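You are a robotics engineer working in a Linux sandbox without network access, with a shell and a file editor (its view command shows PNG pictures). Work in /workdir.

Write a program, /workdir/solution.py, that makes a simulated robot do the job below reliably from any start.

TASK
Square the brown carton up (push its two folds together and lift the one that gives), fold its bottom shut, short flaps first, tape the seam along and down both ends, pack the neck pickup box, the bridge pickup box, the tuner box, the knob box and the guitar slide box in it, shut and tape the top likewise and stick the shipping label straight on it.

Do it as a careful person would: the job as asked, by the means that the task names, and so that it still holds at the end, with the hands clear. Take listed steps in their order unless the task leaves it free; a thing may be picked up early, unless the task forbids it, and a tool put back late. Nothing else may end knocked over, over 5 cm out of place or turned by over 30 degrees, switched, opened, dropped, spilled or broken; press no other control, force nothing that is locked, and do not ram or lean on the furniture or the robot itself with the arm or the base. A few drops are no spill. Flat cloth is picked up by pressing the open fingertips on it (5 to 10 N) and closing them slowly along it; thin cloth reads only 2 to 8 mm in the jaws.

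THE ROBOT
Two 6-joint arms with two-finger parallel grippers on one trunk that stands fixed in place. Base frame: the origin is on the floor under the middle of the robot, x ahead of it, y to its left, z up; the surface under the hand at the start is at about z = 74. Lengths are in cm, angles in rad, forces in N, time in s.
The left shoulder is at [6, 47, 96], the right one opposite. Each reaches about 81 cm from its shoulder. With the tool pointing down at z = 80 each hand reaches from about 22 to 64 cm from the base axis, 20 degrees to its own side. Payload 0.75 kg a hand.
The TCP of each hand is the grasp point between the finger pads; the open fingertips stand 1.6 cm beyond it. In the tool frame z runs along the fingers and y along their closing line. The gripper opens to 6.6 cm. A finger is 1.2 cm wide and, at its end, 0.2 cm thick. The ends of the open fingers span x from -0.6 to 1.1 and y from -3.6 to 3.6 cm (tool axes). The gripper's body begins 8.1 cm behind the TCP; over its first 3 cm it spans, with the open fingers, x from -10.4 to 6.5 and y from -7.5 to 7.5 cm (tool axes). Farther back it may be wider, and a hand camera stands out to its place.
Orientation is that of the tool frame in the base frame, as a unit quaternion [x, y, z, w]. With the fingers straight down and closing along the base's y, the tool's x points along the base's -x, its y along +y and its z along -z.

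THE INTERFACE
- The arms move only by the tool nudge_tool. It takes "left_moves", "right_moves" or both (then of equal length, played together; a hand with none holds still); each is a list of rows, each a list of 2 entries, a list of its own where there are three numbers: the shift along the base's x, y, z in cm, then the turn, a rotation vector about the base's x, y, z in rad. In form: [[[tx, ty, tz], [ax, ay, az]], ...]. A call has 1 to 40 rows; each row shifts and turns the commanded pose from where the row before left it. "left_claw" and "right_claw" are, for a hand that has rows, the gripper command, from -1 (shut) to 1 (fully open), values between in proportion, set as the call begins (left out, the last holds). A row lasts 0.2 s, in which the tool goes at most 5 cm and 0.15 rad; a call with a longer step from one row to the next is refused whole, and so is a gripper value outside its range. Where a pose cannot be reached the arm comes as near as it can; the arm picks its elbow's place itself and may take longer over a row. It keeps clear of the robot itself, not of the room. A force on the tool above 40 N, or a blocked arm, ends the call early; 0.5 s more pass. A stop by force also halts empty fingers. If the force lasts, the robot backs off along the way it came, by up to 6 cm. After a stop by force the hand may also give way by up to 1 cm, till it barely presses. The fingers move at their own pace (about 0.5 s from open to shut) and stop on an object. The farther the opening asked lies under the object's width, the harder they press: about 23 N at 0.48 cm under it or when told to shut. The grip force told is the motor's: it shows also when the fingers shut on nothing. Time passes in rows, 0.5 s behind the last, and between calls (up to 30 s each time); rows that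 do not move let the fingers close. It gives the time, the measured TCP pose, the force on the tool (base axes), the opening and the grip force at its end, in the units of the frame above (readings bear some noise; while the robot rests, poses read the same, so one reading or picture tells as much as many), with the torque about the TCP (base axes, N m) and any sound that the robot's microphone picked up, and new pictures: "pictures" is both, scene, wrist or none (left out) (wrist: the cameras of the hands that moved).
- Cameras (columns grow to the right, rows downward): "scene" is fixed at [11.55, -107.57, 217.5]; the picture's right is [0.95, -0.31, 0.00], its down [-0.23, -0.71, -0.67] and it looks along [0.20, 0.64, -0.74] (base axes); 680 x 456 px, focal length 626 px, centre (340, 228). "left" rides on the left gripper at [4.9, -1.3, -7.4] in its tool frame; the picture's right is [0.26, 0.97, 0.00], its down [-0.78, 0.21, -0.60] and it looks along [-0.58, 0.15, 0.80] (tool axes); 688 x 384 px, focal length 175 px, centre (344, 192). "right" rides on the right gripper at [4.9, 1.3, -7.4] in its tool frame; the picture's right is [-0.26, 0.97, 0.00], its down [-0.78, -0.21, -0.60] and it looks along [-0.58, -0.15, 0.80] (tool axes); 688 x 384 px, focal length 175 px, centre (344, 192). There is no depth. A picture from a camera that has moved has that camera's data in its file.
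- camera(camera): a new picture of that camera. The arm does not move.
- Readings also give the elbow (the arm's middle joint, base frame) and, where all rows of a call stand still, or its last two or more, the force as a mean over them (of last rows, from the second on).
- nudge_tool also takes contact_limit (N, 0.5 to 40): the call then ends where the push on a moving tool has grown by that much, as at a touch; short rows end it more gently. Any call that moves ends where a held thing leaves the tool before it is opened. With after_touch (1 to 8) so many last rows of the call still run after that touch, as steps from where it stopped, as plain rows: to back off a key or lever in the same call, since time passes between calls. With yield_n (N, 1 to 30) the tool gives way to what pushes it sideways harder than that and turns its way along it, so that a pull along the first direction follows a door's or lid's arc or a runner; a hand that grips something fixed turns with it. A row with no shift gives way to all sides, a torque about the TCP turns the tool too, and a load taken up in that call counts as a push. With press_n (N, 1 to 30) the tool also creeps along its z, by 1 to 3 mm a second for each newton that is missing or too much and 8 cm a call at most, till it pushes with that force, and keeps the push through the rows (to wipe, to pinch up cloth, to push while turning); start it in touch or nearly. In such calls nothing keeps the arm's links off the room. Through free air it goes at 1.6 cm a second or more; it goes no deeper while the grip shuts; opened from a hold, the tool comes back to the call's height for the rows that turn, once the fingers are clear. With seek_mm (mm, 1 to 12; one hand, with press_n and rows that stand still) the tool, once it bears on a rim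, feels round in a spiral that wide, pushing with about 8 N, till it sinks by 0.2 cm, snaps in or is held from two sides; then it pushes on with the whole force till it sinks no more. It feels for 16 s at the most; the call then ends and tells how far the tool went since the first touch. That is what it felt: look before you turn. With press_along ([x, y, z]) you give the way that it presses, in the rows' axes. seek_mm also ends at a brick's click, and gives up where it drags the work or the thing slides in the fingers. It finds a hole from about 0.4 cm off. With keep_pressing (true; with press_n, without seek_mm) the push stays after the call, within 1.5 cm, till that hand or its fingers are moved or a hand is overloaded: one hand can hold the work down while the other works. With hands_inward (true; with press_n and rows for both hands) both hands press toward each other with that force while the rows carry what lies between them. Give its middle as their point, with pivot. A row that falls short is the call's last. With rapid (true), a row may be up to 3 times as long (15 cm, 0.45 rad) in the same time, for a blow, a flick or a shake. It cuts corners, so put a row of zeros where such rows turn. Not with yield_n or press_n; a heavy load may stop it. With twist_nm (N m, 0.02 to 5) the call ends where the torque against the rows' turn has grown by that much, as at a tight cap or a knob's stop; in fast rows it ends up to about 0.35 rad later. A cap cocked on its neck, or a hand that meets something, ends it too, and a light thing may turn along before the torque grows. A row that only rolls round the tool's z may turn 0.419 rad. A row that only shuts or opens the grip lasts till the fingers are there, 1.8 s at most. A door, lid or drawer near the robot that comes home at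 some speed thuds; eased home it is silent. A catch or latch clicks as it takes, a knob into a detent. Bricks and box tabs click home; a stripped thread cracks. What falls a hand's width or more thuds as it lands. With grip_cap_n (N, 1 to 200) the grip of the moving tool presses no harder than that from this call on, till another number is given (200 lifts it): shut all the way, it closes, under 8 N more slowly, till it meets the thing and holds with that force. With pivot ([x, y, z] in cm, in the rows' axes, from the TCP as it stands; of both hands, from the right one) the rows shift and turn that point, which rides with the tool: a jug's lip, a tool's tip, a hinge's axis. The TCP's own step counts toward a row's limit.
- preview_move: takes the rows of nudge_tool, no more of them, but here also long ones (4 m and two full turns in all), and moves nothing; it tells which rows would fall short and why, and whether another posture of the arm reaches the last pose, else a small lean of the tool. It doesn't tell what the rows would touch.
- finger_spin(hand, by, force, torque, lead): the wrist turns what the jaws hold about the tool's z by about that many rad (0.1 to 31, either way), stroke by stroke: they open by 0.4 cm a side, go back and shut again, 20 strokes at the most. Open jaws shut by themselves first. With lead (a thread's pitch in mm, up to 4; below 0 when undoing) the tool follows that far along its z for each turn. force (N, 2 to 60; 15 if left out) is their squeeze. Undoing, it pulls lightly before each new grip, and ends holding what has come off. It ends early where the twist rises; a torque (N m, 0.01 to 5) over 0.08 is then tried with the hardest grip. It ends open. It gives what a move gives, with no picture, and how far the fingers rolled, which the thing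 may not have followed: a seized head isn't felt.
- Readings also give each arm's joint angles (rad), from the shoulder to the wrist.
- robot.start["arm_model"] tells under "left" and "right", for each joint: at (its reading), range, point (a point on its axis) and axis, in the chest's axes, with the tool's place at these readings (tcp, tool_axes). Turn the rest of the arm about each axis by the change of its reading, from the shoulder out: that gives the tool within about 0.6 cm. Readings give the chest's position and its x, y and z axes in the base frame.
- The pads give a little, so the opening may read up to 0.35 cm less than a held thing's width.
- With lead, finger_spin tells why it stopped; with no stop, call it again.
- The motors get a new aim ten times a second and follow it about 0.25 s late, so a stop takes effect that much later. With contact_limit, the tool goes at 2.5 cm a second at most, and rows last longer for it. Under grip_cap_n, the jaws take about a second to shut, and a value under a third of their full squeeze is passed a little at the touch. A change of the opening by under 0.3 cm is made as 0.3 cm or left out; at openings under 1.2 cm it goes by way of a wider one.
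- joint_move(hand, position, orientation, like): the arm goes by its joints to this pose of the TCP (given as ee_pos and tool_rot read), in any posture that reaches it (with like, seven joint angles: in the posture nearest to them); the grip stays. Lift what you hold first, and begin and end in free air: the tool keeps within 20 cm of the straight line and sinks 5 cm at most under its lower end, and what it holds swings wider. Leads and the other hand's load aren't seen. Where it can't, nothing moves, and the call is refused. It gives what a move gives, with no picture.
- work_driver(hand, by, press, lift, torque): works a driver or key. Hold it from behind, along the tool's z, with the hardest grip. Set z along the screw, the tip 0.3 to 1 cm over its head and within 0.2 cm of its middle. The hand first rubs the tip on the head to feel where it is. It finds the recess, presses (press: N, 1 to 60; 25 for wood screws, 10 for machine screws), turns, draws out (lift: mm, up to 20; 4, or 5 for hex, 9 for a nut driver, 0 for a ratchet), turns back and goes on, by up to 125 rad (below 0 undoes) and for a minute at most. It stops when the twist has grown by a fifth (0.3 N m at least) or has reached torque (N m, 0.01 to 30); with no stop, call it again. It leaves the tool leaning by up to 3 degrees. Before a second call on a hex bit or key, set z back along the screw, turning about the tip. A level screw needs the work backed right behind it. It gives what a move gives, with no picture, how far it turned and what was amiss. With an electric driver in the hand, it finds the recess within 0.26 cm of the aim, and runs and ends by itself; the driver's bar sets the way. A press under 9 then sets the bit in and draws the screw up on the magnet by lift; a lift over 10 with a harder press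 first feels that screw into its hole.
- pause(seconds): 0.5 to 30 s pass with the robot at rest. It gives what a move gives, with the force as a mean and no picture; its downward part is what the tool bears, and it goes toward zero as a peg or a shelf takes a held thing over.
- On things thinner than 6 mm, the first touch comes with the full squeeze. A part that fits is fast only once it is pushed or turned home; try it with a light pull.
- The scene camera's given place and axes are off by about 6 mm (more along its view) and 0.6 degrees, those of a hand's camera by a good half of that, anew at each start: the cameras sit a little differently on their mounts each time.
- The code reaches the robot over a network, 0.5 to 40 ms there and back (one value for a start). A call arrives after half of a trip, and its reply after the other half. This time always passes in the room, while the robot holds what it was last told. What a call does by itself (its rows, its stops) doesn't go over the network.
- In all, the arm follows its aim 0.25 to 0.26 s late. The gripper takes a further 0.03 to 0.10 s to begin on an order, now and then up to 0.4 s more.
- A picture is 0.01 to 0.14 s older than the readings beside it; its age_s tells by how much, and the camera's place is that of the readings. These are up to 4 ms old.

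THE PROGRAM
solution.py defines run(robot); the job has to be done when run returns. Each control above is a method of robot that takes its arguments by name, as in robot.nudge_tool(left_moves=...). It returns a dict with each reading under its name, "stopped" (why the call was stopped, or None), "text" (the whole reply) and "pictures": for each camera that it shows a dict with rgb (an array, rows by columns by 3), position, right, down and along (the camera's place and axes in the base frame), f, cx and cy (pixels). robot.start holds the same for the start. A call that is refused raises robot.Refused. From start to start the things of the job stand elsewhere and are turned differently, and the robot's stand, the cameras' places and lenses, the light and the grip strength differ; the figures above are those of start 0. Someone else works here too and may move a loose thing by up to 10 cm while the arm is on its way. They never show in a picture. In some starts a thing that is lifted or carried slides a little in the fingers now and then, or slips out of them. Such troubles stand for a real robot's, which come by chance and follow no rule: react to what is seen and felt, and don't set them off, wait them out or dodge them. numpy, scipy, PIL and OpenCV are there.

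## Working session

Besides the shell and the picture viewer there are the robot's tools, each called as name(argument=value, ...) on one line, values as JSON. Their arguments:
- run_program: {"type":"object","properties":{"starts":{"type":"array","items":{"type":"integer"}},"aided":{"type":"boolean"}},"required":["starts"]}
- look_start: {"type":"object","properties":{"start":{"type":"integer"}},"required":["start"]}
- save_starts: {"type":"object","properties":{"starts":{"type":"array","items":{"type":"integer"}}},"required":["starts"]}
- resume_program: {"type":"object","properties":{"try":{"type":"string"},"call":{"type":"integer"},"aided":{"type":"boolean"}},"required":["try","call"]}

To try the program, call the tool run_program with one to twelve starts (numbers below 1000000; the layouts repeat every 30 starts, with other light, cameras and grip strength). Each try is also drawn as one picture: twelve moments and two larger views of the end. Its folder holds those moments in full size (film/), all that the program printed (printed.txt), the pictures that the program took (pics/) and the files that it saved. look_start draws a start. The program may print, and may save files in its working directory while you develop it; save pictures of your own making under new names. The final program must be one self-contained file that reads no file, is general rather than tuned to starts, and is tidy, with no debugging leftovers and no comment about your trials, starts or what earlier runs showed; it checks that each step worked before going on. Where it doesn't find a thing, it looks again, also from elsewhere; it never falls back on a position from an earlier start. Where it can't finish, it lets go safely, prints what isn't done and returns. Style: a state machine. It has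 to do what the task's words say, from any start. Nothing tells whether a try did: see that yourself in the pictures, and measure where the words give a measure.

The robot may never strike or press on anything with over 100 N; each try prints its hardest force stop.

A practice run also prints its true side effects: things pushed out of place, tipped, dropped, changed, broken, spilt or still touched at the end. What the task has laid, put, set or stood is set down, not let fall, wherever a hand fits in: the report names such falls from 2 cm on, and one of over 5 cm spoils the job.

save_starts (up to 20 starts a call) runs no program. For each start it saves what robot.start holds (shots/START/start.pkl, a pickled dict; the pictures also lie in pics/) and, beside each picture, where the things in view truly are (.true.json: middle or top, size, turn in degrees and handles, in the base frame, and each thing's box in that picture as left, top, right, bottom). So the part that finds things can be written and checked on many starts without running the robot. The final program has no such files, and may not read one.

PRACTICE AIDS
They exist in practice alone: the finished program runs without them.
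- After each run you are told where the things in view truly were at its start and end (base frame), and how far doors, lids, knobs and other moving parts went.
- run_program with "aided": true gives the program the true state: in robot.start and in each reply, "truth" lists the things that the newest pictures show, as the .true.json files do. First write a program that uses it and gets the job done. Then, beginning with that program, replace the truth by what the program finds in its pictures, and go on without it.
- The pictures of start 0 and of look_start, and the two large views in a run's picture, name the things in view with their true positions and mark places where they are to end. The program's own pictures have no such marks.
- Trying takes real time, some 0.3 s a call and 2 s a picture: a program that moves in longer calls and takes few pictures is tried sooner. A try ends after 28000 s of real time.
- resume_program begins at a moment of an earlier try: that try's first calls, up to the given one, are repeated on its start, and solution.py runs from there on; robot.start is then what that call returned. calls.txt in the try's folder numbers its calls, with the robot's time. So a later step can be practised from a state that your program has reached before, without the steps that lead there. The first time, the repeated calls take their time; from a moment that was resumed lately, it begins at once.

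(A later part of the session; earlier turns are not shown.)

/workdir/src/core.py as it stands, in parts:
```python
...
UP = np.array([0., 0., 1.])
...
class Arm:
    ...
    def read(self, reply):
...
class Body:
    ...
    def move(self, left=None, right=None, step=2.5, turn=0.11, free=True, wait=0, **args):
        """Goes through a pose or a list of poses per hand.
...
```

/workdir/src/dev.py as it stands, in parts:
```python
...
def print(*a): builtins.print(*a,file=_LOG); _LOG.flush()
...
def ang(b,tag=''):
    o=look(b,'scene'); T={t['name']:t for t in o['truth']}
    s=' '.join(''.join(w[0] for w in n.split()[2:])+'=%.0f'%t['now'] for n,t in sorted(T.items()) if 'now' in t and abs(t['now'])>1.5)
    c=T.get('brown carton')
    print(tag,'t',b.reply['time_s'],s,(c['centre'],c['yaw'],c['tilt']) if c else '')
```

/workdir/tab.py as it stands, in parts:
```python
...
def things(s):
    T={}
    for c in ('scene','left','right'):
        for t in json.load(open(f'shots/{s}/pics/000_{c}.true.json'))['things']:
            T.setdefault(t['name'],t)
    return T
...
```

```bash
cd /workdir; cat src/square.py src/truth.py src/r1.py src/dev.py mk.sh last.sh
```

```text
# ---------------------------------------------------------------- the job

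LONG, WIDE, DEEP, FLAP = 22.0, 16.0, 10.1, 8.0
LOWER = vec(0.25, -3.3, 1.6)
REST = {'left': place((36, 36, 102), tool(-25, 10, 0)), 'right': place((36, -32, 102), tool(25, 10, 0))}


class Squaring:
    def centre_flat(self):
        P = self.see_flat()
        middle = Pose((8, 0, 0))
        now = P @ middle
        want = Pose((max(now.p[0], 48.5), now.p[1], TABLE), Rz(-90))
        if now.gap(want)[0] < 1 and abs(wrap(want.yaw - now.yaw)) < 7:
            return
        left = lambda u, w: place((u, 0, w), tool(25, 12, 0))
        right = lambda u, w: place((u, 0, w), tool(155, 18, 100))
        self.travel(86, left=now @ left(-21.5, 1.5), right=now @ right(21, 1.5), left_claw=-1, right_claw=-1)
        self.press('left', 5)
        self.press('right', 5)
        wl, wr = (self.arm[h].pose(TIP)[2] - TABLE + .25 for h in HANDS)
        self.move(left=now @ left(-21.5, wl), right=now @ right(21, wr))
        left, right = left(-18.6, wl), right(18.2, wr + .2)
        self.move(left=now @ left, right=now @ right, step=.6, free=False); sh(self,'left',F=now); sh(self,'right',F=now)
        path = [now.toward(want, t) for t in np.linspace(0, 1, 6)[1:]]
        self.move(left=[p @ left for p in path], right=[p @ right for p in path], step=.8, free=False)
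        self.move(left=want @ (left + (-2.5, 0, 1)), right=want @ (right + (2.5, 0, 1)))
        print('drag', want.p - now.p, self.see_flat()(middle.p) - want.p); ang(self)

    def open_tube(self):
        P = self.see_flat()
        U, V, Y = P.R[:, 0], P.R[:, 1], P.yaw + 90
        pin, lift = tool(Y, 46, 90), tool(Y + 70, 20, 105)
        self.travel(86, left=place(P(2, -3, 2.5), pin), right=place(P(28.5, -3, 1.5), lift, LOWER), left_claw=-1, right_claw=1)
        self.press('left', 5); sh(self,'left','touch',F=P)
        low = self.left.pose(TIP)[2] - TABLE - 1.1
        self.press('right', 5); sh(self,'right','touch',LOWER,P)
        floor = self.right.pose(LOWER)[2] - TABLE
        self.move(left=[place(P(2, -3, low + 3), pin), place(P(2, -14.6, low + 3), pin)], right=place(P(28.5, -3, floor + .3), lift, LOWER))
        self.reach(left=place(P(2, -14.6, low + .7), pin), tolerance=.15); sh(self,'left',F=P)
        self.move(left=place(P(2, -12, low + .7), pin), step=.5); sh(self,'left',F=P)
        self.press('left', 12, keep=True, rows=8); sh(self,'left','pin',F=P)
        P = self.see_flat()

        def arc(a):
            R = tool(Y + 70 - a * .15, 20 + min(30, a), 105)
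            return place(P(vec(11, -3, floor) + Ry(-a) @ vec(15.5, 0, 0)), R, LOWER - [0, 0, min(1.8, a / 12)])
        self.move(right=arc(0) + UP * .2 - U * .3, step=.5, free=False); ang(self)
        self.move(right=[arc(a) for a in (5, 10, 15, 20, 30, 45)], step=.7, free=False); ang(self,'45')
        self.move(right=[arc(a) for a in (60, 75, 90)], step=.7, free=False); ang(self,'top')
        self.move(right=[arc(a) for a in (75, 60, 45, 35)], step=.7, free=False)
        self.move(right=self.right.goal + U * 4 + UP * 3, left=[self.left.goal + UP - V, place(P(2, -15.5, 7), pin)]); ang(self,'rest')

    def shift_tube(self):
        P, angle = self.see_tube()
        assert angle > 35
        U, Y = P.R[:, 0], P.yaw + 90
        push = tool(Y - 90, 15, 0)
        far = P.p[1] - 1.5
        self.travel(92, right=place((40, -28, 95), tool(40, 20, 60)), left=place(P(-11.5, 0, 6), push))
        self.grip(left=6.6)
        self.reach(left=place(P(-11.5, 0, 1.2), push)); ang(self)
        self.move(left=place(P(-10 + far, 0, 1.2), push), step=.8); ang(self)
        self.move(left=self.left.goal - U * 3 + UP * 3); ang(self,'shifted')

    def overbend(self, top=150):
        P, angle = self.see_tube()
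        assert angle > 35
        U, V, Y = P.R[:, 0], P.R[:, 1], P.yaw + 90
        pin, push = tool(Y, 46, 90), tool(Y + 55, 52, 90)

        def arc(a):
            return place(P(vec(11, -3, 0) + Ry(-a) @ vec(13.5, 0, -.3)), push)
        self.travel(94, left=place(P(0, -15.5, 9), pin), right=arc(angle - 15) + U * 3, left_claw=-1, right_claw=-1)
        self.move(left=place(P(0, -11, 1.8), pin), right=arc(angle - 15))
        self.press('left', 12, keep=True); sh(self,'left','pin',F=P); ang(self)
        self.move(right=[arc(a) for a in np.linspace(angle - 15, top, 20)], step=1., free=False); sh(self,'right',F=P); ang(self,top)
        self.move(right=[arc(a) for a in np.linspace(top, 110, 8)], step=.8, free=False)
        self.move(right=[arc(a) for a in np.linspace(110, 70, 8)], step=.4, free=False); ang(self,'rest')
        self.move(right=self.right.goal + U * 3, left=[self.left.goal + UP - V, place(P(0, -15.5, 9), pin)]); ang(self,'free')
def wall(b):
    """true frame of the front wall: u, v (toward the top), w (into the carton)"""
    for cam in ('scene','left','right'):
        T={t['name']:t for t in look(b,cam)['truth']}
        g=lambda n:T.get('brown carton '+n)
        pts=[]
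        v=u=None
        for n in ('right wall','left wall','back wall'):
            if g(n): v=vec(*g(n)['axis']); print(n,g(n)['axis'],g(n)['pivot']) if 0 else 0
        if 'brown carton' in T and T['brown carton']['tilt']<5:
            c=T['brown carton']; return Pose(vec(c['centre'][0],c['centre'][1],74),Rz(c['yaw'])),T
        if g('inside'):
            i=g('inside'); R=Rz(i['yaw'])
            return Pose(vec(i['top'][0],i['top'][1],74)+R@vec(0,4.5,0),R),T
class Truth:
    def see_flat(b): return wall(b)[0]
    def see_tube(b):
        P,T=wall(b)
        for n in ('right wall','left wall'):
            if 'brown carton '+n in T: return P,T['brown carton '+n]['now']
        return P,180-T['brown carton back wall']['now']
class Job(Truth,Squaring,Body): pass
def run(robot):
    b=Job(robot)
    try:
        b.travel(95,right=REST['right'])
        b.centre_flat(); b.open_tube(); b.shift_tube(); b.overbend()
    except (Failed,AssertionError) as e: print('FAILED',repr(e)); ang(b)

import builtins,pickle,json
np.set_printoptions(precision=2, suppress=True, linewidth=170)
_LOG=open('log.txt','w')
def print(*a): builtins.print(*a,file=_LOG); _LOG.flush()
_take=Body.take
TRUTH={}
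def take(s,o):
    _take(s,o)
    for t in o.get('truth',[]) or []: TRUTH[t['name']]=t
    if o.get('stopped'): print('STOP',o['stopped'][:90])
    extra=[l for l in o.get('text','').split('\n') if l and not l.startswith(('left_','right_','time_s','chest','left joints','right joints','truth','stopped','picture','stops so'))]
    if extra and o is not s.robot.start: print('  TXT',str(extra)[:400])
    return o
Body.take=take
def sh(b,h,tag='',part=TIP,F=None):
    a=b.arm[h]; p=a.pose(part)
    print(tag,h[0],'tip',(p if F is None else F.local(p)).round(2),'F',a.force.round(),'w',a.width)
def cart(b,tag=''):
    T={t['name']:t for t in b.reply['truth']}
    s=' '.join(''.join(w[0] for w in n.split()[2:])+'=%.0f'%t['now'] for n,t in sorted(T.items()) if 'now' in t)
    c=T.get('brown carton'); i=T.get('brown carton inside')
    print(tag,'t',b.reply['time_s'],s,(c['centre'],c['yaw'],c['tilt']) if c else '', (i['top'],i['yaw']) if i else '')
def look(b,*cams):
    for c in cams:
        o=b.robot.camera(camera=c)
        for t in o.get('truth',[]) or []: TRUTH[t['name']]=t
    return o
CAMS={'left':(vec(4.9,-1.3,-7.4),np.array([[.26,.97,0],[-.78,.21,-.6],[-.58,.15,.8]])),'right':(vec(4.9,1.3,-7.4),np.array([[-.26,.97,0],[-.78,-.21,-.6],[-.58,-.15,.8]]))}
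def aim(h,tgt,dist,R,px=(344,120)):
    c,A=CAMS[h]; d=unit(A.T@vec((px[0]-344)/175,(px[1]-192)/175,1))
    return place(tgt,R,c+dist*d)
def where(b):
    """true frame of the front wall (lying carton)"""
    o=look(b,'scene'); T={t['name']:t for t in o['truth']}
    if 'brown carton' in T:
        c=T['brown carton']; return Pose(vec(c['centre'][0],c['centre'][1],74),Rz(c['yaw']))
    i=T['brown carton inside']; R=Rz(i['yaw'])
    return Pose(vec(i['top'][0],i['top'][1],74)+R@vec(0,4.5,0),R)
def ang(b,tag=''):
    o=look(b,'scene'); T={t['name']:t for t in o['truth']}
    s=' '.join(''.join(w[0] for w in n.split()[2:])+'=%.0f'%t['now'] for n,t in sorted(T.items()) if 'now' in t and abs(t['now'])>1.5)
    c=T.get('brown carton')
    print(tag,'t',b.reply['time_s'],s,(c['centre'],c['yaw'],c['tilt']) if c else '')
#!/bin/bash
cd /workdir; cat src/core.py src/dev.py "$@" > solution.py; python3 -m py_compile solution.py
#!/bin/bash
# last.sh [cols] : logs of the newest run number
n=$(ls /workdir/runs | sort | tail -1 | cut -c1-3); date
for d in /workdir/runs/${n}_*; do echo $d; cut -c1-${1:-170} $(find $d -name log.txt) | grep -v "stops so far"; done
```

View /workdir/start0/pics/000_scene.png

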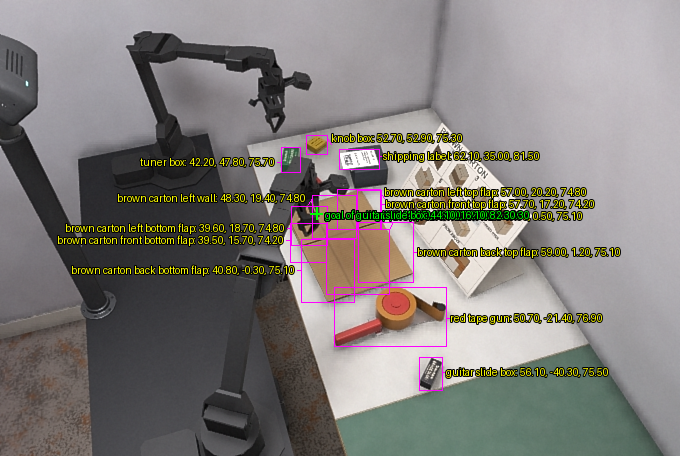

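```bash
cd /workdir; ls runs/035_start7 runs/035_start7/*/ | head -60; cat runs/035_start7/calls.txt | cut -c1-150; cat mock.py mont.py geo.py tab.py; cat src/gunx.py
```

```text
runs/035_start7:
calls.txt
film
film.png
log.txt
pics
printed.txt
solution.py

runs/035_start7/film/:
00_0s.png
01_3s.png
02_9s.png
03_14s.png
04_21s.png
05_21s.png
06_27s.png
07_32s.png
08_37s.png
09_38s.png
10_38s.png
11_38s.png

runs/035_start7/pics/:
000_left.json
000_left.png
000_right.json
000_right.png
000_scene.json
000_scene.png
002_scene.json
002_scene.png
003_scene.json
003_scene.png
015_scene.json
015_scene.png
017_scene.json
017_scene.png
019_scene.json
019_scene.png
021_scene.json
021_scene.png
025_scene.json
025_scene.png
026_scene.json
026_scene.png
027_scene.json
027_scene.png
1 3.4 s nudge_tool
2 3.4 s camera
3 3.4 s camera
4 8.5 s nudge_tool
5 11.4 s nudge_tool
6 14.3 s nudge_tool
7 16.2 s nudge_tool
8 16.9 s nudge_tool
9 17.6 s nudge_tool
10 19.3 s nudge_tool
11 21.4 s nudge_tool
12 21.4 s camera
13 23.0 s nudge_tool
14 23.0 s camera
15 27.3 s nudge_tool
16 27.3 s camera
17 31.5 s nudge_tool
18 31.6 s camera
19 36.6 s nudge_tool
20 38.1 s nudge_tool
21 38.1 s camera
22 38.1 s camera
23 38.1 s camera
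"""kinematic stand-in for the robot: catches python errors and unreachable poses"""
import sys,os,pickle,runpy,numpy as np,json,copy
from scipy.spatial.transform import Rotation as Rot
s=int(sys.argv[1]) if len(sys.argv)>1 else 0
st=pickle.load(open(f'/workdir/shots/{s}/start.pkl','rb'))
from tab import things
if len(sys.argv)>2: st['right_ee_pos']=[35,-15,92]
os.chdir('/workdir'); TR=list(things(s).values())
os.makedirs('/tmp/mock',exist_ok=True); os.chdir('/tmp/mock')
sys.path.insert(0,'/workdir'); import geo
G=runpy.run_path('/workdir/solution.py')
W=set()
def warn(n,h,k,*a):
    if (n,h,k) not in W: W.add((n,h,k)); import traceback; print('mock:',k,h,[f'{f.name}:{f.lineno}' for f in traceback.extract_stack() if 'solution' in f.filename][1:3],*a)
class R:
    class Refused(Exception): pass
    def __init__(s):
        s.o=dict(st); s.o['truth']=TR; s.start=dict(s.o); s.n=0; s.q={}
    def nudge_tool(s,**k):
        n=0
        for h in ('left','right'):
            if h+'_claw' in k: s.o[h+'_grip_width']=(k[h+'_claw']+1)*3.3
            if h+'_moves' not in k: continue
            p=np.array(s.o[h+'_ee_pos']);M=Rot.from_quat(s.o[h+'_tool_rot']); n=len(k[h+'_moves']); assert 0<n<=40
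            for t,a in k[h+'_moves']:
                assert np.linalg.norm(t)<=5 and np.linalg.norm(a)<=.15,('row',h,t,a)
                p=p+t;M=Rot.from_rotvec(a)*M
                P=geo.Pose(p,M.as_matrix()); A=geo.Arm(h); w=s.o[h+'_grip_width']; q0=s.q.get(h,np.delete(s.o[h+'_joint angles'],2)*A.signs); q=A.joints(P,q0)
                if q is None: warn(s.n,h,'reach',p); continue
                s.q[h]=q
                if min((q-A.LOW).min(),(A.HIGH-q).min())<.08 or q[2]<.42: warn(s.n,h,'limit',p,q)
                if abs(q-q0).max()>.45: warn(s.n,h,'fast joint',p,q)
                if geo.plat(P,w,16,83)<1.5: warn(s.n,h,'platform',p,geo.plat(P,w,16,83))
            s.o[h+'_ee_pos']=p.tolist();s.o[h+'_tool_rot']=M.as_quat().tolist()
            A=G['Arm'](h);P=G['Pose'](p,M.as_matrix());q=A.joints(P,np.delete(s.o[h+'_joint angles'],2)*A.signs)
            q=s.q.get(h)
            if q is not None: s.o[h+'_joint angles']=np.insert(q*A.signs,2,0).tolist()
        s.n+=1;s.o['time_s']+=.5+.2*n; s.o['text']='';s.o['stopped']=None
        return dict(s.o)
    def camera(s,camera): return dict(pictures={camera:st['pictures'][camera]},truth=TR,text='')
    def preview_move(s,**k): return dict(text='')
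    def pause(s,seconds): return dict(s.o)
r=R();G['run'](r);print('mock ok',r.n,'calls',round(r.o['time_s']),'s')
import sys
from PIL import Image, ImageDraw
def mont(files,out,cols=2,scale=1.0,crop=None):
    ims=[Image.open(f).convert('RGB') for f in files]
    if crop: ims=[i.crop(crop) for i in ims]
    ims=[i.resize((int(i.width*scale),int(i.height*scale)),Image.LANCZOS) for i in ims]
    w=max(i.width for i in ims);h=max(i.height for i in ims)
    W=Image.new('RGB',(w*cols,h*((len(ims)+cols-1)//cols)))
    for k,i in enumerate(ims):
        ImageDraw.Draw(i).text((3,3),files[k].split('/')[-1][:-4],fill=(255,255,0))
        W.paste(i,(w*(k%cols),h*(k//cols)))
    W.save(out)
if __name__=='__main__':
    import argparse
    a=argparse.ArgumentParser(); a.add_argument('files',nargs='+'); a.add_argument('-c',type=int,default=2); a.add_argument('-s',type=float,default=1); a.add_argument('-k'); a.add_argument('-o',default='/workdir/pics/v.png')
    a=a.parse_args(); mont(a.files,a.o,a.c,a.s,tuple(map(int,a.k.split(','))) if a.k else None)
"""dev: gripper point model, clearances"""
exec(open('/workdir/src/core.py').read())
import itertools
np.set_printoptions(precision=2, suppress=True, linewidth=170)
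def boxpts(lo,hi,n=4): return np.array(list(itertools.product(*[np.linspace(a,b,n) for a,b in zip(lo,hi)])))
def body(width=0):
    h=width/2
    return dict(rail=boxpts((-3,-5.2-h*.7,-11.1),(3,5.2+h*.7,-8.1)),lump=boxpts((-10.4,-2.1,-11.1),(-3,2.1,-8.1)),cam=boxpts((3,-2,-11.1),(6.5,2,-7.4)),wrist=boxpts((-3,-3,-22),(3,3,-11)))
def fingers(width=0,start=0.):
    P=[]
    for s in (-1,1):
        for t in np.linspace(start,1,8):
            z=1.6-9.7*t
            for x in (-.35-2.65*t,.85+2.15*t):
                for y in (0,.2+3*t): P.append((x,s*(width/2+y),z))
    return np.array(P)
def allpts(width=0): return np.vstack(list(body(width).values())+[fingers(width)])
def boxdist(pts,F,half):
    d=np.abs(F.local(pts))-half
    return (np.linalg.norm(np.maximum(d,0),axis=1)+np.minimum(d.max(1),0)).min()
def plat(pose,width=0,x0=20,z0=83):
    p=pose(allpts(width)); d=np.stack([p[:,0]-x0,p[:,2]-z0],1)
    return (np.linalg.norm(np.maximum(d,0),axis=1)+np.minimum(d.max(1),0)).min()
if __name__=='__main__':
    D={(90,0):((23,29,31,36),(20,23,26,30)),(90,-30):((23,28,32,34),(20,23,26,29)),(0,0):((19,27,31,37),(17,18,19,29)),(0,-30):((22,27,29,34),(19,20,21,28))}
    for x0,z0 in ((20,83),(16,83),(14,84),(14,82)):
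        r=[plat(place((x,12,z),tool(az,t,roll)),6.6,x0,z0) for (roll,az),v in D.items() for z,xs in zip((74.5,82),v) for t,x in zip((0,30,45,60),xs)]
        print(x0,z0,np.array(r).round(1),np.std(r))
import json,pickle,numpy as np
def things(s):
    T={}
    for c in ('scene','left','right'):
        for t in json.load(open(f'shots/{s}/pics/000_{c}.true.json'))['things']:
            T.setdefault(t['name'],t)
    return T
if __name__=='__main__':
    names=set()
    for s in range(30):
        T=things(s); names|=set(T)
    print(names)
    for n in ['brown carton inside','red tape gun','shipping label','neck pickup box','bridge pickup box','tuner box','knob box','guitar slide box']:
        print(n)
        for s in range(30):
            t=things(s).get(n)
            if t: print('  ',s,t.get('centre',t.get('top')),t['size'],t['yaw'],t.get('handles',''), end=';' if s%2==0 else '\n')
            else: print('  ',s,None)
def gunpose(roller,lean,az=0):
    R=Rz(az)@Ry(-lean)@np.array([[0,1,0],[0,0,-1],[-1,0,0.]])
    return place(roller,R,(14.1,-5,0))
GRIP=place((-4.6,-1.76,-.9),tool(0,35,0),(0,0,0))
def tr(b,tag=''):
    print(tag,[(t['name'],t.get('centre'),t.get('size') if 'gun' not in t['name'] else '',t.get('foot_top_z'),t.get('handles')) for t in b.reply['truth'] if 'tape' in t['name']])
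```

```bash
cd /workdir; cat runs/035_start7/log.txt | cut -c1-160; python3 mont.py runs/035_start7/film/07_32s.png runs/035_start7/film/08_37s.png runs/035_start7/film/09_38s.png runs/035_start7/pics/021_scene.png -c 2 -s 1.0; python3 -c "
from PIL import Image; print(Image.open('runs/035_start7/film/08_37s.png').size)"
```

```text
touch l tip [ 2.08 -2.78  1.09] F [-2.  4.  6.] w 0.0
touch r tip [28.58 -3.62  0.17] F [-2. -3.  6.] w 6.6
 l tip [  2.02 -14.57   0.62] F [-2.  5.  5.] w 0.0
 l tip [  2.05 -12.27   0.46] F [-3.  6.  4.] w 0.0
pin l tip [  2.1  -12.14   0.19] F [-9.  8. 12.] w 0.0
 t 23.0 bw=178 lw=2 
45 t 27.3 bw=137 lw=43 
top t 31.5 bw=87 lw=93 rw=93 
rest t 38.1 bw=149 lw=31 
FAILED AssertionError()
 t 38.1 bw=149 lw=31 
(640, 400)
```

View /workdir/pics/v.png

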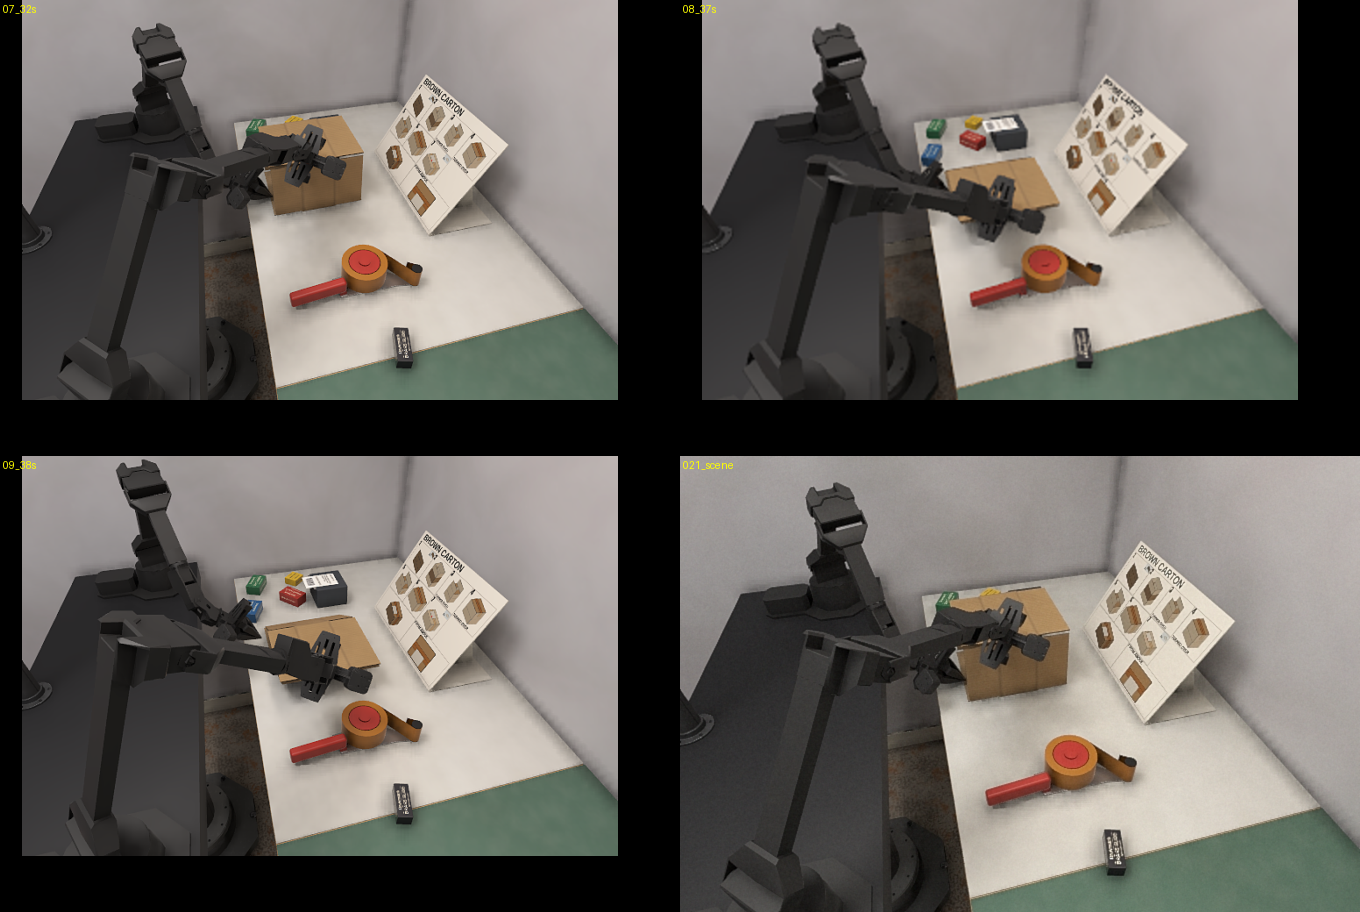

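```bash
cd /workdir; python3 - <<'E'
s=open('src/square.py').read()
s=s.replace("""for a in (75, 60, 45, 35)], step=.7, free=False)
        self.move(right=self.right.goal + U * 4 + UP * 3,""","""for a in (75, 62, 50)], step=.6, free=False); ang(self,'50')
        self.move(right=self.right.goal + U * 5 + UP * 2,""")
s=s.replace("assert angle > 35","assert angle > 30")
open('src/square.py','w').write(s)
E
./mk.sh src/square.py src/truth.py src/r1.py; python3 mock.py 7 2>&1 | tail -5
```

```text
mock ok 16 calls 38 s
```

run_program(starts=[7], aided=true)

```text
start 7: the program ran to its end; ended at 51 s after 35 calls; force stops 0; side effects: none; picture: runs/036_start7/film.png
truly, at the start (base frame, cm): neck pickup box middle [34.3, 33.8, 75.8], turned -113.0 degrees; brown carton inside top [44.3, 14.0, 82.3], turned -90.0 degrees; bridge pickup box middle [49.5, 39.4, 75.8], turned 130.0 degrees; tuner box middle [37.9, 51.3, 75.7], turned 65.0 degrees; knob box middle [52.6, 52.6, 75.3], turned -135.0 degrees; guitar slide box middle [56.0, -43.1, 75.5], turned 74.0 degrees; shipping label middle [59.3, 38.0, 81.5], turned -90.0 degrees; brown carton back bottom flap middle [39.7, -2.0, 75.1], turned to 0.0 degrees (shut 90.0, open 0.0); brown carton right bottom flap middle [40.1, -5.0, 74.5], turned to -0.0 degrees (shut 90.0, open 0.0); brown carton front bottom flap middle [39.7, 14.0, 74.2], turned to 0.0 degrees (shut 90.0, open 0.0); brown carton left bottom flap middle [40.1, 17.0, 74.8], turned to 0.0 degrees (shut 90.0, open 0.0); brown carton back wall middle [48.8, -2.0, 75.1], turned to 178.0 degrees (shut 90.0, open 0.0); brown carton right wall middle [48.8, -5.0, 74.5], turned to 2.0 degrees (shut 90.0, open 0.0); brown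 carton left wall middle [48.8, 17.0, 74.8], turned to 2.0 degrees (shut 90.0, open 0.0); brown carton back top flap middle [57.9, -2.0, 75.1], turned to 0.0 degrees (shut 90.0, open 0.0); brown carton right top flap middle [57.5, -5.0, 74.5], turned to -0.0 degrees (shut 90.0, open 0.0)
truly, at the end (base frame, cm): neck pickup box middle [34.3, 33.8, 75.8], turned -113.0 degrees; brown carton inside top [45.9, 9.6, 82.3], turned -94.0 degrees; bridge pickup box middle [49.5, 39.4, 75.8], turned 130.0 degrees; tuner box middle [37.9, 51.3, 75.7], turned 65.0 degrees; knob box middle [52.6, 52.6, 75.3], turned -135.0 degrees; guitar slide box middle [56.0, -43.1, 75.5], turned 74.0 degrees; shipping label middle [59.3, 38.0, 81.5], turned -90.0 degrees; brown carton left wall middle [50.6, 12.2, 75.1], turned to 3.8 degrees (shut 90.0, open 0.0); brown carton left bottom flap middle [41.9, 12.9, 75.1], turned to 0.3 degrees (shut 90.0, open 0.0); brown carton left top flap middle [59.3, 11.6, 75.1], turned to 0.0 degrees (shut 90.0, open 0.0); brown carton front bottom flap middle [41.2, 9.9, 74.2], turned to 0.0 degrees (shut 90.0, open 0.0); brown carton front top flap middle [59.5, 8.5, 74.2], turned to 0.0 degrees (shut 90.0, open 0.0); brown carton back wall middle [49.2, -6.7, 75.6], turned to 176.2 degrees (shut 90.0, open 0.0); brown carton back bottom flap middle [40.1, -6.0, 75.6], turned to 0.0 degrees (shut 90.0, open 0.0); brown carton back top flap middle [58.3, -7.4, 75.6], turned to -0.0 degrees (shut 90.0, open 0.0); red tape gun middle [51.1, -24.5, 76.9], turned 4.0 degrees
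truly, parts that move: brown carton back bottom flap turns from 90 (shut) to 0 (open) degrees: 0 at the start, 0 to 0 on the way, 0 at the end; brown carton right bottom flap turns from 90 (shut) to 0 (open) degrees: -0 at the start, -0 to -0 on the way, -0 at the end; brown carton front bottom flap turns from 90 (shut) to 0 (open) degrees: 0 at the start, -0.1 to 0.4 on the way, 0 at the end; brown carton left bottom flap turns from 90 (shut) to 0 (open) degrees: 0 at the start, 0 to 0.5 on the way, 0.3 at the end; brown carton back wall turns from 90 (shut) to 0 (open) degrees: 178 at the start, 86.9 to 178 on the way, 176.2 at the end; brown carton right wall turns from 90 (shut) to 0 (open) degrees: 2 at the start, 2 to 93.1 on the way, 2 at the end; brown carton left wall turns from 90 (shut) to 0 (open) degrees: 2 at the start, 2 to 93.1 on the way, 3.8 at the end; brown carton back top flap turns from 90 (shut) to 0 (open) degrees: 0 at the start, 0 to 0 on the way, -0 at the end
```

```bash
cd /workdir; ./last.sh
```

```text
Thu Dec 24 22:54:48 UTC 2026
/workdir/runs/036_start7
touch l tip [ 2.15 -2.82  1.09] F [-4.  7.  8.] w 0.0
touch r tip [28.53 -3.57  0.19] F [-2. -2.  6.] w 6.6
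 l tip [  1.97 -14.7    0.72] F [ 3. -6. -8.] w 0.0
 l tip [  2.03 -12.3    0.55] F [-4.  6.  4.] w 0.0
pin l tip [  2.25 -12.08   0.19] F [-5.  8. 13.] w 0.0
 t 23.8 bw=178 lw=2 
45 t 28.1 bw=138 lw=42 
top t 32.4 bw=87 lw=93 rw=93 
50 t 36.7 bw=130 lw=50 rw=50 
rest t 38.4 bw=149 lw=31 
 t 45.9 bw=149 lw=31 
 t 50.3 bw=178 lw=2 rw=2 
shifted t 51.2 bw=176 lw=4 
FAILED AssertionError()
 t 51.2 bw=176 lw=4 
```

```bash
cd /workdir; for r in 029_start7 030_start7 031_start7 032_start7 033_start7; do echo $r; grep -E " t [0-9]" runs/$r/log.txt | cut -c1-100; done; grep -n "def run" -A40 runs/032_start7/solution.py | cut -c1-200 | tail -42
```

```text
029_start7
 t 16.9 bbf=0 bw=178 fbf=0 lbf=0 lw=2 rbf=-0 rtf=-0 rw=2  ([44.3, 14.0, 82.3], -90.0)
 t 19.1 bbf=0 bw=178 fbf=0 lbf=0 lw=2 rbf=-0 rtf=-0 rw=2  ([44.3, 14.0, 82.3], -90.0)
 t 20.6 bbf=0 btf=0 bw=178 fbf=-0 lbf=0 ltf=0 lw=2 rbf=-0  ([44.4, 14.0, 82.4], -90.0)
10 t 22.1 bbf=0 btf=0 bw=178 fbf=-0 lbf=0 ltf=0 lw=2 rbf=-0  ([44.2, 14.1, 82.7], -89.0)
30 t 24.7 bbf=0 btf=1 bw=178 fbf=-0 lbf=0 ltf=0 lw=2 rbf=0  ([45.4, 14.9, 82.3], -84.0)
60 t 27.6 bbf=0 btf=1 bw=178 fbf=-0 ftf=-0 lbf=0 ltf=0 lw=2 rbf=0  ([45.4, 14.9, 82.4], -84.0)
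90 t 30.5 bbf=0 btf=1 bw=178 fbf=-0 ftf=-0 lbf=0 ltf=0 lw=2 rbf=0  ([45.4, 14.9, 82.4], -84.0)
 t 33.4 bbf=0 btf=1 bw=178 fbf=-0 lbf=0 ltf=0 lw=2 rbf=0  ([45.4, 14.8, 82.4], -84.0)
 t 34.6 bbf=0 bw=178 fbf=-0 lbf=0 lw=2 rbf=0 rtf=-0 rw=2  ([45.4, 14.8, 82.4], -84.0)
030_start7
 t 15.8 bbf=0 bw=178 fbf=0 lbf=-0 lw=2 rbf=-0 rtf=-0 rw=2  ([45.6, 14.0, 82.4], -92.0)
 t 17.9 bbf=0 bw=178 fbf=-0 lbf=0 lw=2 rbf=-0 rtf=-0 rw=2  ([45.8, 13.9, 82.4], -92.0)
 t 19.5 bbf=0 btf=0 bw=178 fbf=-0 ftf=0 lbf=0 lw=2 rbf=-0  ([45.8, 14.0, 82.3], -92.0)
10 t 20.9 bbf=0 btf=0 bw=174 fbf=-0 ftf=0 lbf=0 lw=6 rbf=-0  ([45.9, 14.0, 82.4], -92.0)
30 t 23.2 bbf=0 btf=0 bw=153 fbf=0 ftf=0 lbf=0 lw=27 rbf=-0  ([46.1, 14.4, 82.4], -90.0)
60 t 26.1 bbf=9 btf=0 bw=130 fbf=-0 ftf=0 lbf=0 lw=50 rbf=-3  ([46.6, 14.8, 82.4], -88.0)
90 t 29.0 bbf=-0 btf=0 bw=91 fbf=-0 ftf=0 lbf=0 ltf=0 lw=89 rbf=-1  ([46.8, 15.0, 82.3], -86.0)
 t 32.1 bbf=-0 btf=0 bw=132 fbf=-0 ftf=0 lbf=0 lw=48 rbf=-1  ([46.8, 15.0, 82.4], -86.0)
 t 33.0 bbf=-0 btf=0 bw=132 fbf=-0 ftf=0 lbf=0 lw=48 rbf=-1  ([46.8, 15.0, 82.4], -86.0)
 t 37.5 bbf=-1 bw=152 fbf=-0 ftf=1 lbf=-1 ltf=-0 lw=28 rbf=-1  ([47.1, 15.3, 82.4], -87.0)
 t 41.2 bbf=-1 bw=173 fbf=0 ftf=1 lbf=-1 ltf=-0 lw=7 rbf=-0 rw=7  ([47.1, 11.1, 82.3], -83.0)
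 t 49.8 bbf=-1 bw=178 fbf=-0 lbf=0 ltf=-0 lw=2 rbf=-0 rw=2  ([47.1, 11.1, 82.3], -83.0)
 t 52.3 bbf=-1 bw=178 fbf=-0 lbf=0 lw=2 rbf=-0 rtf=0 rw=2  ([47.1, 11.1, 82.3], -83.0)
120 t 59.2 bbf=-1 btf=0 bw=178 fbf=-0 ftf=0 lbf=0 ltf=-0 lw=2 rbf=-0  ([47.1, 11.1, 82.3], -83.0)
back t 65.7 bbf=-1 btf=0 bw=178 fbf=-0 lbf=0 lw=2 rbf=-0 rtf=0  ([47.1, 11.1, 82.3], -83.0)
140 t 72.5 bbf=-1 btf=0 bw=178 fbf=-0 ftf=0 lbf=0 ltf=-0 lw=2 rbf=-0  ([47.1, 11.1, 82.3], -83.0)
back t 79.4 bbf=-1 btf=0 bw=178 fbf=-0 lbf=0 ltf=-0 lw=2 rbf=-0 rtf=0  ([47.2, 11.1, 82.3], -83.0)
155 t 86.7 bbf=-1 btf=0 bw=178 fbf=-0 ftf=0 lbf=0 ltf=-0 lw=2 rbf=-0  ([47.2, 11.0, 82.3], -83.0)
back t 94.8 bbf=-1 btf=0 bw=178 fbf=-0 lbf=0 ltf=-0 lw=2 rbf=-0 rtf=0  ([47.2, 11.0, 82.3], -83.0)
031_start7
032_start7
start t 30.4 lw 89.5 bw 90.5 rw 89.5 -86.0
78 t 42.2 bbf=-0 btf=0 bw=96 fbf=-0 ftf=0 lbf=0 ltf=0 lw=84 rbf=-1 rtf=-0 rw=84 ([51.3, 15.3, 74.2],
66 t 43.7 bbf=-0 btf=0 bw=108 fbf=-0 ftf=0 lbf=0 ltf=0 lw=72 rbf=-1 rtf=-0 rw=72 ([51.3, 15.3, 74.2]
54 t 45.2 bbf=-0 btf=0 bw=121 fbf=-0 ftf=0 lbf=0 lw=59 rbf=-1 rtf=-0 rw=59 ([51.3, 15.3, 74.2], -86.
42 t 46.9 bbf=-0 btf=0 bw=132 fbf=-0 ftf=0 lbf=0 lw=48 rbf=-1 rtf=-0 rw=48 ([51.3, 15.3, 74.2], -86.
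free t 47.6 lw None bw 132.5 rw 47.5 -86.0
later t 47.6 lw None bw 132.5 rw 47.5 -86.0
105 t 63.6 lw 108.1 bw 71.9 rw 108.1 -86.0
93 t 67.5 bbf=-0 btf=0 bw=82 fbf=-0 ftf=0 lbf=0 ltf=0 lw=98 rbf=-1 rtf=-0 rw=98 ([51.3, 15.3, 74.2],
81 t 69.0 bbf=-0 btf=0 bw=95 fbf=-0 ftf=0 lbf=0 ltf=0 lw=85 rbf=-1 rtf=-0 rw=85 ([51.3, 15.3, 74.2],
69 t 70.7 bbf=-0 btf=0 bw=108 fbf=-0 ftf=0 lbf=0 ltf=0 lw=72 rbf=-1 rtf=-0 rw=72 ([51.3, 15.3, 74.2]
57 t 72.3 bbf=-0 btf=0 bw=120 fbf=-0 ftf=0 lbf=0 lw=60 rbf=-1 rtf=-0 rw=60 ([51.3, 15.3, 74.2], -86.
free t 73.2 lw None bw 128.7 rw 51.3 -86.0
later t 73.2 lw None bw 128.7 rw 51.3 -86.0
120 t 90.7 lw 122.2 bw 57.8 rw 122.2 -86.0
108 t 95.0 bbf=-0 btf=0 bw=69 fbf=-0 ftf=0 lbf=0 ltf=0 lw=111 rbf=-1 rtf=-0 rw=111 ([51.3, 15.3, 74.
96 t 96.3 bbf=-0 btf=0 bw=79 fbf=-0 ftf=0 lbf=0 ltf=0 lw=101 rbf=-1 rtf=-0 rw=101 ([51.3, 15.3, 74.2
84 t 97.8 bbf=-0 btf=0 bw=91 fbf=-0 ftf=0 lbf=0 ltf=0 lw=89 rbf=-1 rtf=-0 rw=89 ([51.3, 15.3, 74.2],
72 t 99.3 bbf=-0 btf=0 bw=104 fbf=-0 ftf=0 lbf=0 ltf=0 lw=76 rbf=-1 rtf=-0 rw=76 ([51.3, 15.3, 74.2]
free t 100.6 lw None bw 121.0 rw 59.0 -86.0
later t 100.6 lw None bw 121.0 rw 59.0 -86.0
033_start7
 t 117.1 bw=122 lw=58 rw=58 ([51.2, 14.4, 74.2], -85.0, 0)
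 t 120.5 bw=122 rw=58 ([51.1, 14.1, 74.2], -85.0, 0)
140 t 128.9 bw=47 lw=133 rw=133 ([51.3, 16.6, 74.9], -98.0, 4)
100 t 132.4 bw=85 lw=95 rw=95 ([51.2, 16.6, 74.2], -99.0, 0)
55 t 138.4 bw=102 rw=78 ([51.2, 16.6, 74.2], -98.0, 0)
324:def run(robot):
325-    b=Body(robot)
326-    P=where(b); U,V=P.R[:,0],P.R[:,1]; Y=P.yaw+90
327-    F=vec(.25,-3.3,1.6)
328-    b.press('left',10,keep=True,rows=4)
329-    def arc(a,r=14.5):
330-        t=np.radians(a); RR=tool(Y+60,50,105)
331-        return place(P(11+r*np.cos(t),-3,r*np.sin(t)),RR,F-[0,0,min(1.,max(0,(110-a)/20))])
332-    sh(b,'right',part=F,F=P); ang(b,'start')
333-    robot.pause(seconds=10)
334-    for top in (90,105,120):
335-        if top>90:
336-            b.move(right=[arc(a) for a in range(50,top+1,5)],step=1.,free=False); sh(b,'right',part=F,F=P); ang(b,top)
337-            robot.pause(seconds=2)
338-        for a in range(top-12,top-50,-12):
339-            b.move(right=arc(a),step=.7,free=False); cart(b,a)
340-        b.move(right=arc(45)+U*2); ang(b,'free'); robot.pause(seconds=10); ang(b,'later')
```

```bash
cd /workdir; grep -n "def run" -A28 runs/024_start9/solution.py | cut -c1-220; cut -c1-200 runs/024_start9/log.txt | head -30; python3 - <<'E'
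from tab import *
for s in range(30):
    T=things(s); g=T.get('red tape gun'); i=T.get('brown carton inside'); sl=T.get('guitar slide box'); l=T.get('shipping label')
    f=lambda t:(t.get('centre',t.get('top'))[:2],t['yaw']) if t else None
    print(s,'in',f(i),'gun',f(g),'slide',f(sl),'lab',f(l))
E
```

```text
310:def run(robot):
311-    b=Body(robot)
312-    G=Pose((46.2,-24.3,76.9),Rz(5))
313-    T=G@GRIP
314-    RL=tool(-70,30,0)
315-    b.move(right=T+UP*10,left=place((44,14,82),RL),right_claw=.6,left_claw=1)
316-    b.reach(right=T+UP*4,left=place((44,14,77),RL),pictures='wrist')
317-    b.reach(right=T,step=1)
318-    b.press('left',8,keep=True)
319-    b.grip(right=0,wait=6); sh(b,'right')
320-    b.move(right=T+UP*18,pictures='both'); tr(b)
321-    b.reach(right=gunpose((52,-3,84),30)@GRIP,pictures='both'); tr(b); look(b,'left')
322-    b.reach(right=gunpose((52,-3,79),30)@GRIP,pictures='both'); tr(b); look(b,'left')
323-    b.press('right',3); sh(b,'right'); print((b.right.pose@GRIP.inv())(14.1,-5,0)); look(b,'left','right','scene'); tr(b)
324-    for i in range(3):
325-        b.move(right=b.right.goal+vec(-4,0,0),step=.6,free=False,pictures='both'); sh(b,'right'); look(b,'left'); tr(b)
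326-    b.move(right=b.right.goal+vec(-2,0,6),step=.6,free=False,pictures='both'); sh(b,'right'); look(b,'left'); tr(b)
 r tip [ 42.99 -26.87  74.63] F [-5. -5.  9.] w 2.2
 [{'name': 'red tape gun', 'centre': [45.9, -23.5, 93.7], 'size': [30.7, 12.5, 5.8], 'yaw': 9.0, 'tilt': 4, 'foot_top_z': [90.2, 97.2], 'handles': [[36.9, -26.8, 93.9]]}]
 [{'name': 'red tape gun', 'centre': [49.0, -2.6, 98.5], 'size': [30.7, 12.5, 5.8], 'yaw': -1.0, 'tilt': 87, 'foot_top_z': [82.1, 114.9], 'handles': [[42.4, -2.6, 105.3]]}]
 [{'name': 'red tape gun', 'centre': [48.8, -2.3, 93.3], 'size': [30.7, 12.5, 5.8], 'yaw': -1.0, 'tilt': 87, 'foot_top_z': [77.0, 109.7], 'handles': [[42.2, -2.3, 100.2]]}]
 r tip [45.97 -0.48 95.  ] F [-1. -1.  0.] w 2.2
[52.69 -2.45 77.95]
 [{'name': 'red tape gun', 'centre': [48.9, -2.1, 92.3], 'size': [30.7, 12.5, 5.8], 'yaw': 1.0, 'tilt': 89, 'foot_top_z': [76.1, 108.5], 'handles': [[42.1, -2.3, 98.9]]}]
 r tip [42.1  -0.47 94.43] F [11.  9. -9.] w 2.2
 [{'name': 'red tape gun', 'centre': [45.0, -2.1, 91.7], 'size': [30.7, 12.5, 5.8], 'yaw': 1.0, 'tilt': 89, 'foot_top_z': [75.5, 107.9], 'handles': [[38.2, -2.3, 98.4]]}]
 r tip [38.18 -0.51 94.6 ] F [ 9.  8. -9.] w 2.2
 [{'name': 'red tape gun', 'centre': [41.1, -2.2, 92.0], 'size': [30.7, 12.5, 5.8], 'yaw': 1.0, 'tilt': 88, 'foot_top_z': [75.8, 108.2], 'handles': [[34.2, -2.4, 98.6]]}]
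 r tip [34.13 -0.56 94.68] F [ 8.  9. -9.] w 2.2
 [{'name': 'red tape gun', 'centre': [36.9, -2.2, 92.0], 'size': [30.7, 12.5, 5.8], 'yaw': 1.0, 'tilt': 89, 'foot_top_z': [75.8, 108.2], 'handles': [[30.1, -2.4, 98.7]]}]
 r tip [ 32.33  -0.38 100.39] F [ 4.  2. -8.] w 2.2
 [{'name': 'red tape gun', 'centre': [35.4, -2.1, 97.9], 'size': [30.7, 12.5, 5.8], 'yaw': 1.0, 'tilt': 89, 'foot_top_z': [81.8, 114.1], 'handles': [[28.5, -2.3, 104.5]]}]
0 in ([44.1, 16.1], -85.0) gun ([50.7, -21.4], 6.0) slide ([56.1, -40.3], -136.0) lab ([62.1, 35.0], -97.0)
1 in ([39.5, 10.1], -73.0) gun None slide ([45.6, -43.9], 171.0) lab ([57.5, 40.7], -111.0)
2 in ([39.9, 12.6], -84.0) gun None slide ([44.0, -39.6], -19.0) lab ([59.9, 37.9], -86.0)
3 in ([38.8, 9.2], -77.0) gun None slide ([44.0, -39.5], 65.0) lab ([61.5, 40.8], -79.0)
4 in ([41.3, 17.6], -92.0) gun None slide ([44.2, -43.6], -165.0) lab ([62.4, 34.3], -52.0)
5 in ([42.2, 14.9], -108.0) gun ([52.8, -16.4], -6.0) slide ([53.3, -31.3], -47.0) lab ([62.7, 45.6], -87.0)
6 in None gun ([46.2, -14.3], 5.0) slide ([41.9, -28.6], 86.0) lab ([54.3, 48.0], -90.0)
7 in ([44.3, 14.0], -90.0) gun None slide ([56.0, -43.1], 74.0) lab ([59.3, 38.0], -90.0)
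8 in ([28.6, 14.3], -93.0) gun None slide ([43.1, -33.6], -19.0) lab ([51.9, 43.7], -75.0)
9 in ([39.3, 14.0], -90.0) gun None slide ([45.7, -43.9], 77.0) lab ([54.3, 38.0], -90.0)
10 in ([39.3, 14.0], -90.0) gun ([46.2, -24.3], 5.0) slide ([43.3, -41.9], -77.0) lab ([54.3, 38.0], -90.0)
11 in ([44.3, 14.0], -90.0) gun None slide ([52.8, -38.6], 140.0) lab ([59.3, 38.0], -90.0)
12 in ([48.0, 19.0], -100.0) gun ([48.1, -16.8], 1.0) slide ([57.4, -33.6], -144.0) lab ([63.1, 42.3], -94.0)
13 in ([35.7, 10.6], -68.0) gun None slide ([62.1, -40.9], 134.0) lab ([55.0, 39.7], -83.0)
14 in ([39.3, 19.0], -90.0) gun None slide ([35.6, -31.2], -26.0) lab ([54.3, 43.0], -90.0)
15 in ([38.9, 8.0], -78.0) gun None slide ([57.9, -41.3], 153.0) lab ([61.2, 36.5], -70.0)
16 in ([34.2, 11.6], -68.0) gun None slide ([51.8, -40.8], 28.0) lab ([48.8, 47.1], -105.0)
17 in ([44.3, 14.0], -90.0) gun None slide ([45.1, -36.7], -4.0) lab ([59.3, 38.0], -90.0)
18 in ([44.3, 13.8], -82.0) gun ([49.6, -19.4], 4.0) slide ([34.6, -42.4], 142.0) lab ([56.4, 36.4], -93.0)
19 in ([39.9, 12.8], -99.0) gun None slide ([55.4, -41.5], 161.0) lab ([60.9, 38.6], -72.0)
20 in ([39.3, 19.0], -90.0) gun ([46.2, -19.3], 5.0) slide ([44.0, -37.3], -134.0) lab ([54.3, 43.0], -90.0)
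21 in ([42.5, 12.4], -77.0) gun ([49.0, -24.4], 7.0) slide ([60.7, -40.1], 145.0) lab ([60.8, 36.9], -104.0)
22 in ([44.9, 19.8], -108.0) gun ([57.3, -21.2], -4.0) slide ([48.9, -36.6], 1.0) lab ([63.0, 36.4], -95.0)
23 in ([43.1, 19.1], -108.0) gun ([44.1, -19.9], 1.0) slide ([40.6, -31.4], -155.0) lab ([58.5, 41.7], -77.0)
24 in ([46.4, 12.7], -94.0) gun ([53.3, -22.0], -6.0) slide ([52.2, -35.2], -175.0) lab ([62.5, 39.9], -119.0)
25 in ([45.9, 10.5], -88.0) gun None slide ([51.6, -41.8], 127.0) lab ([62.6, 37.3], -105.0)
26 in ([42.4, 14.3], -81.0) gun ([49.1, -21.7], 6.0) slide ([54.3, -37.8], 116.0) lab ([58.7, 38.6], -88.0)
27 in ([49.3, 19.0], -90.0) gun ([56.2, -19.3], 5.0) slide ([55.8, -34.4], -177.0) lab ([64.3, 43.0], -90.0)
28 in ([44.3, 16.4], -103.0) gun ([46.4, -20.9], 21.0) slide ([32.2, -37.7], -5.0) lab ([57.9, 39.5], -71.0)
29 in ([44.3, 14.0], -90.0) gun None slide ([53.2, -39.3], -28.0) lab ([59.3, 38.0], -90.0)
```

```bash
cd /workdir; python3 mont.py $(for s in 1 4 9 13 16 22; do echo shots/$s/pics/000_scene.png; done) -c 3 -s 0.8
```

```text
(no output)
```

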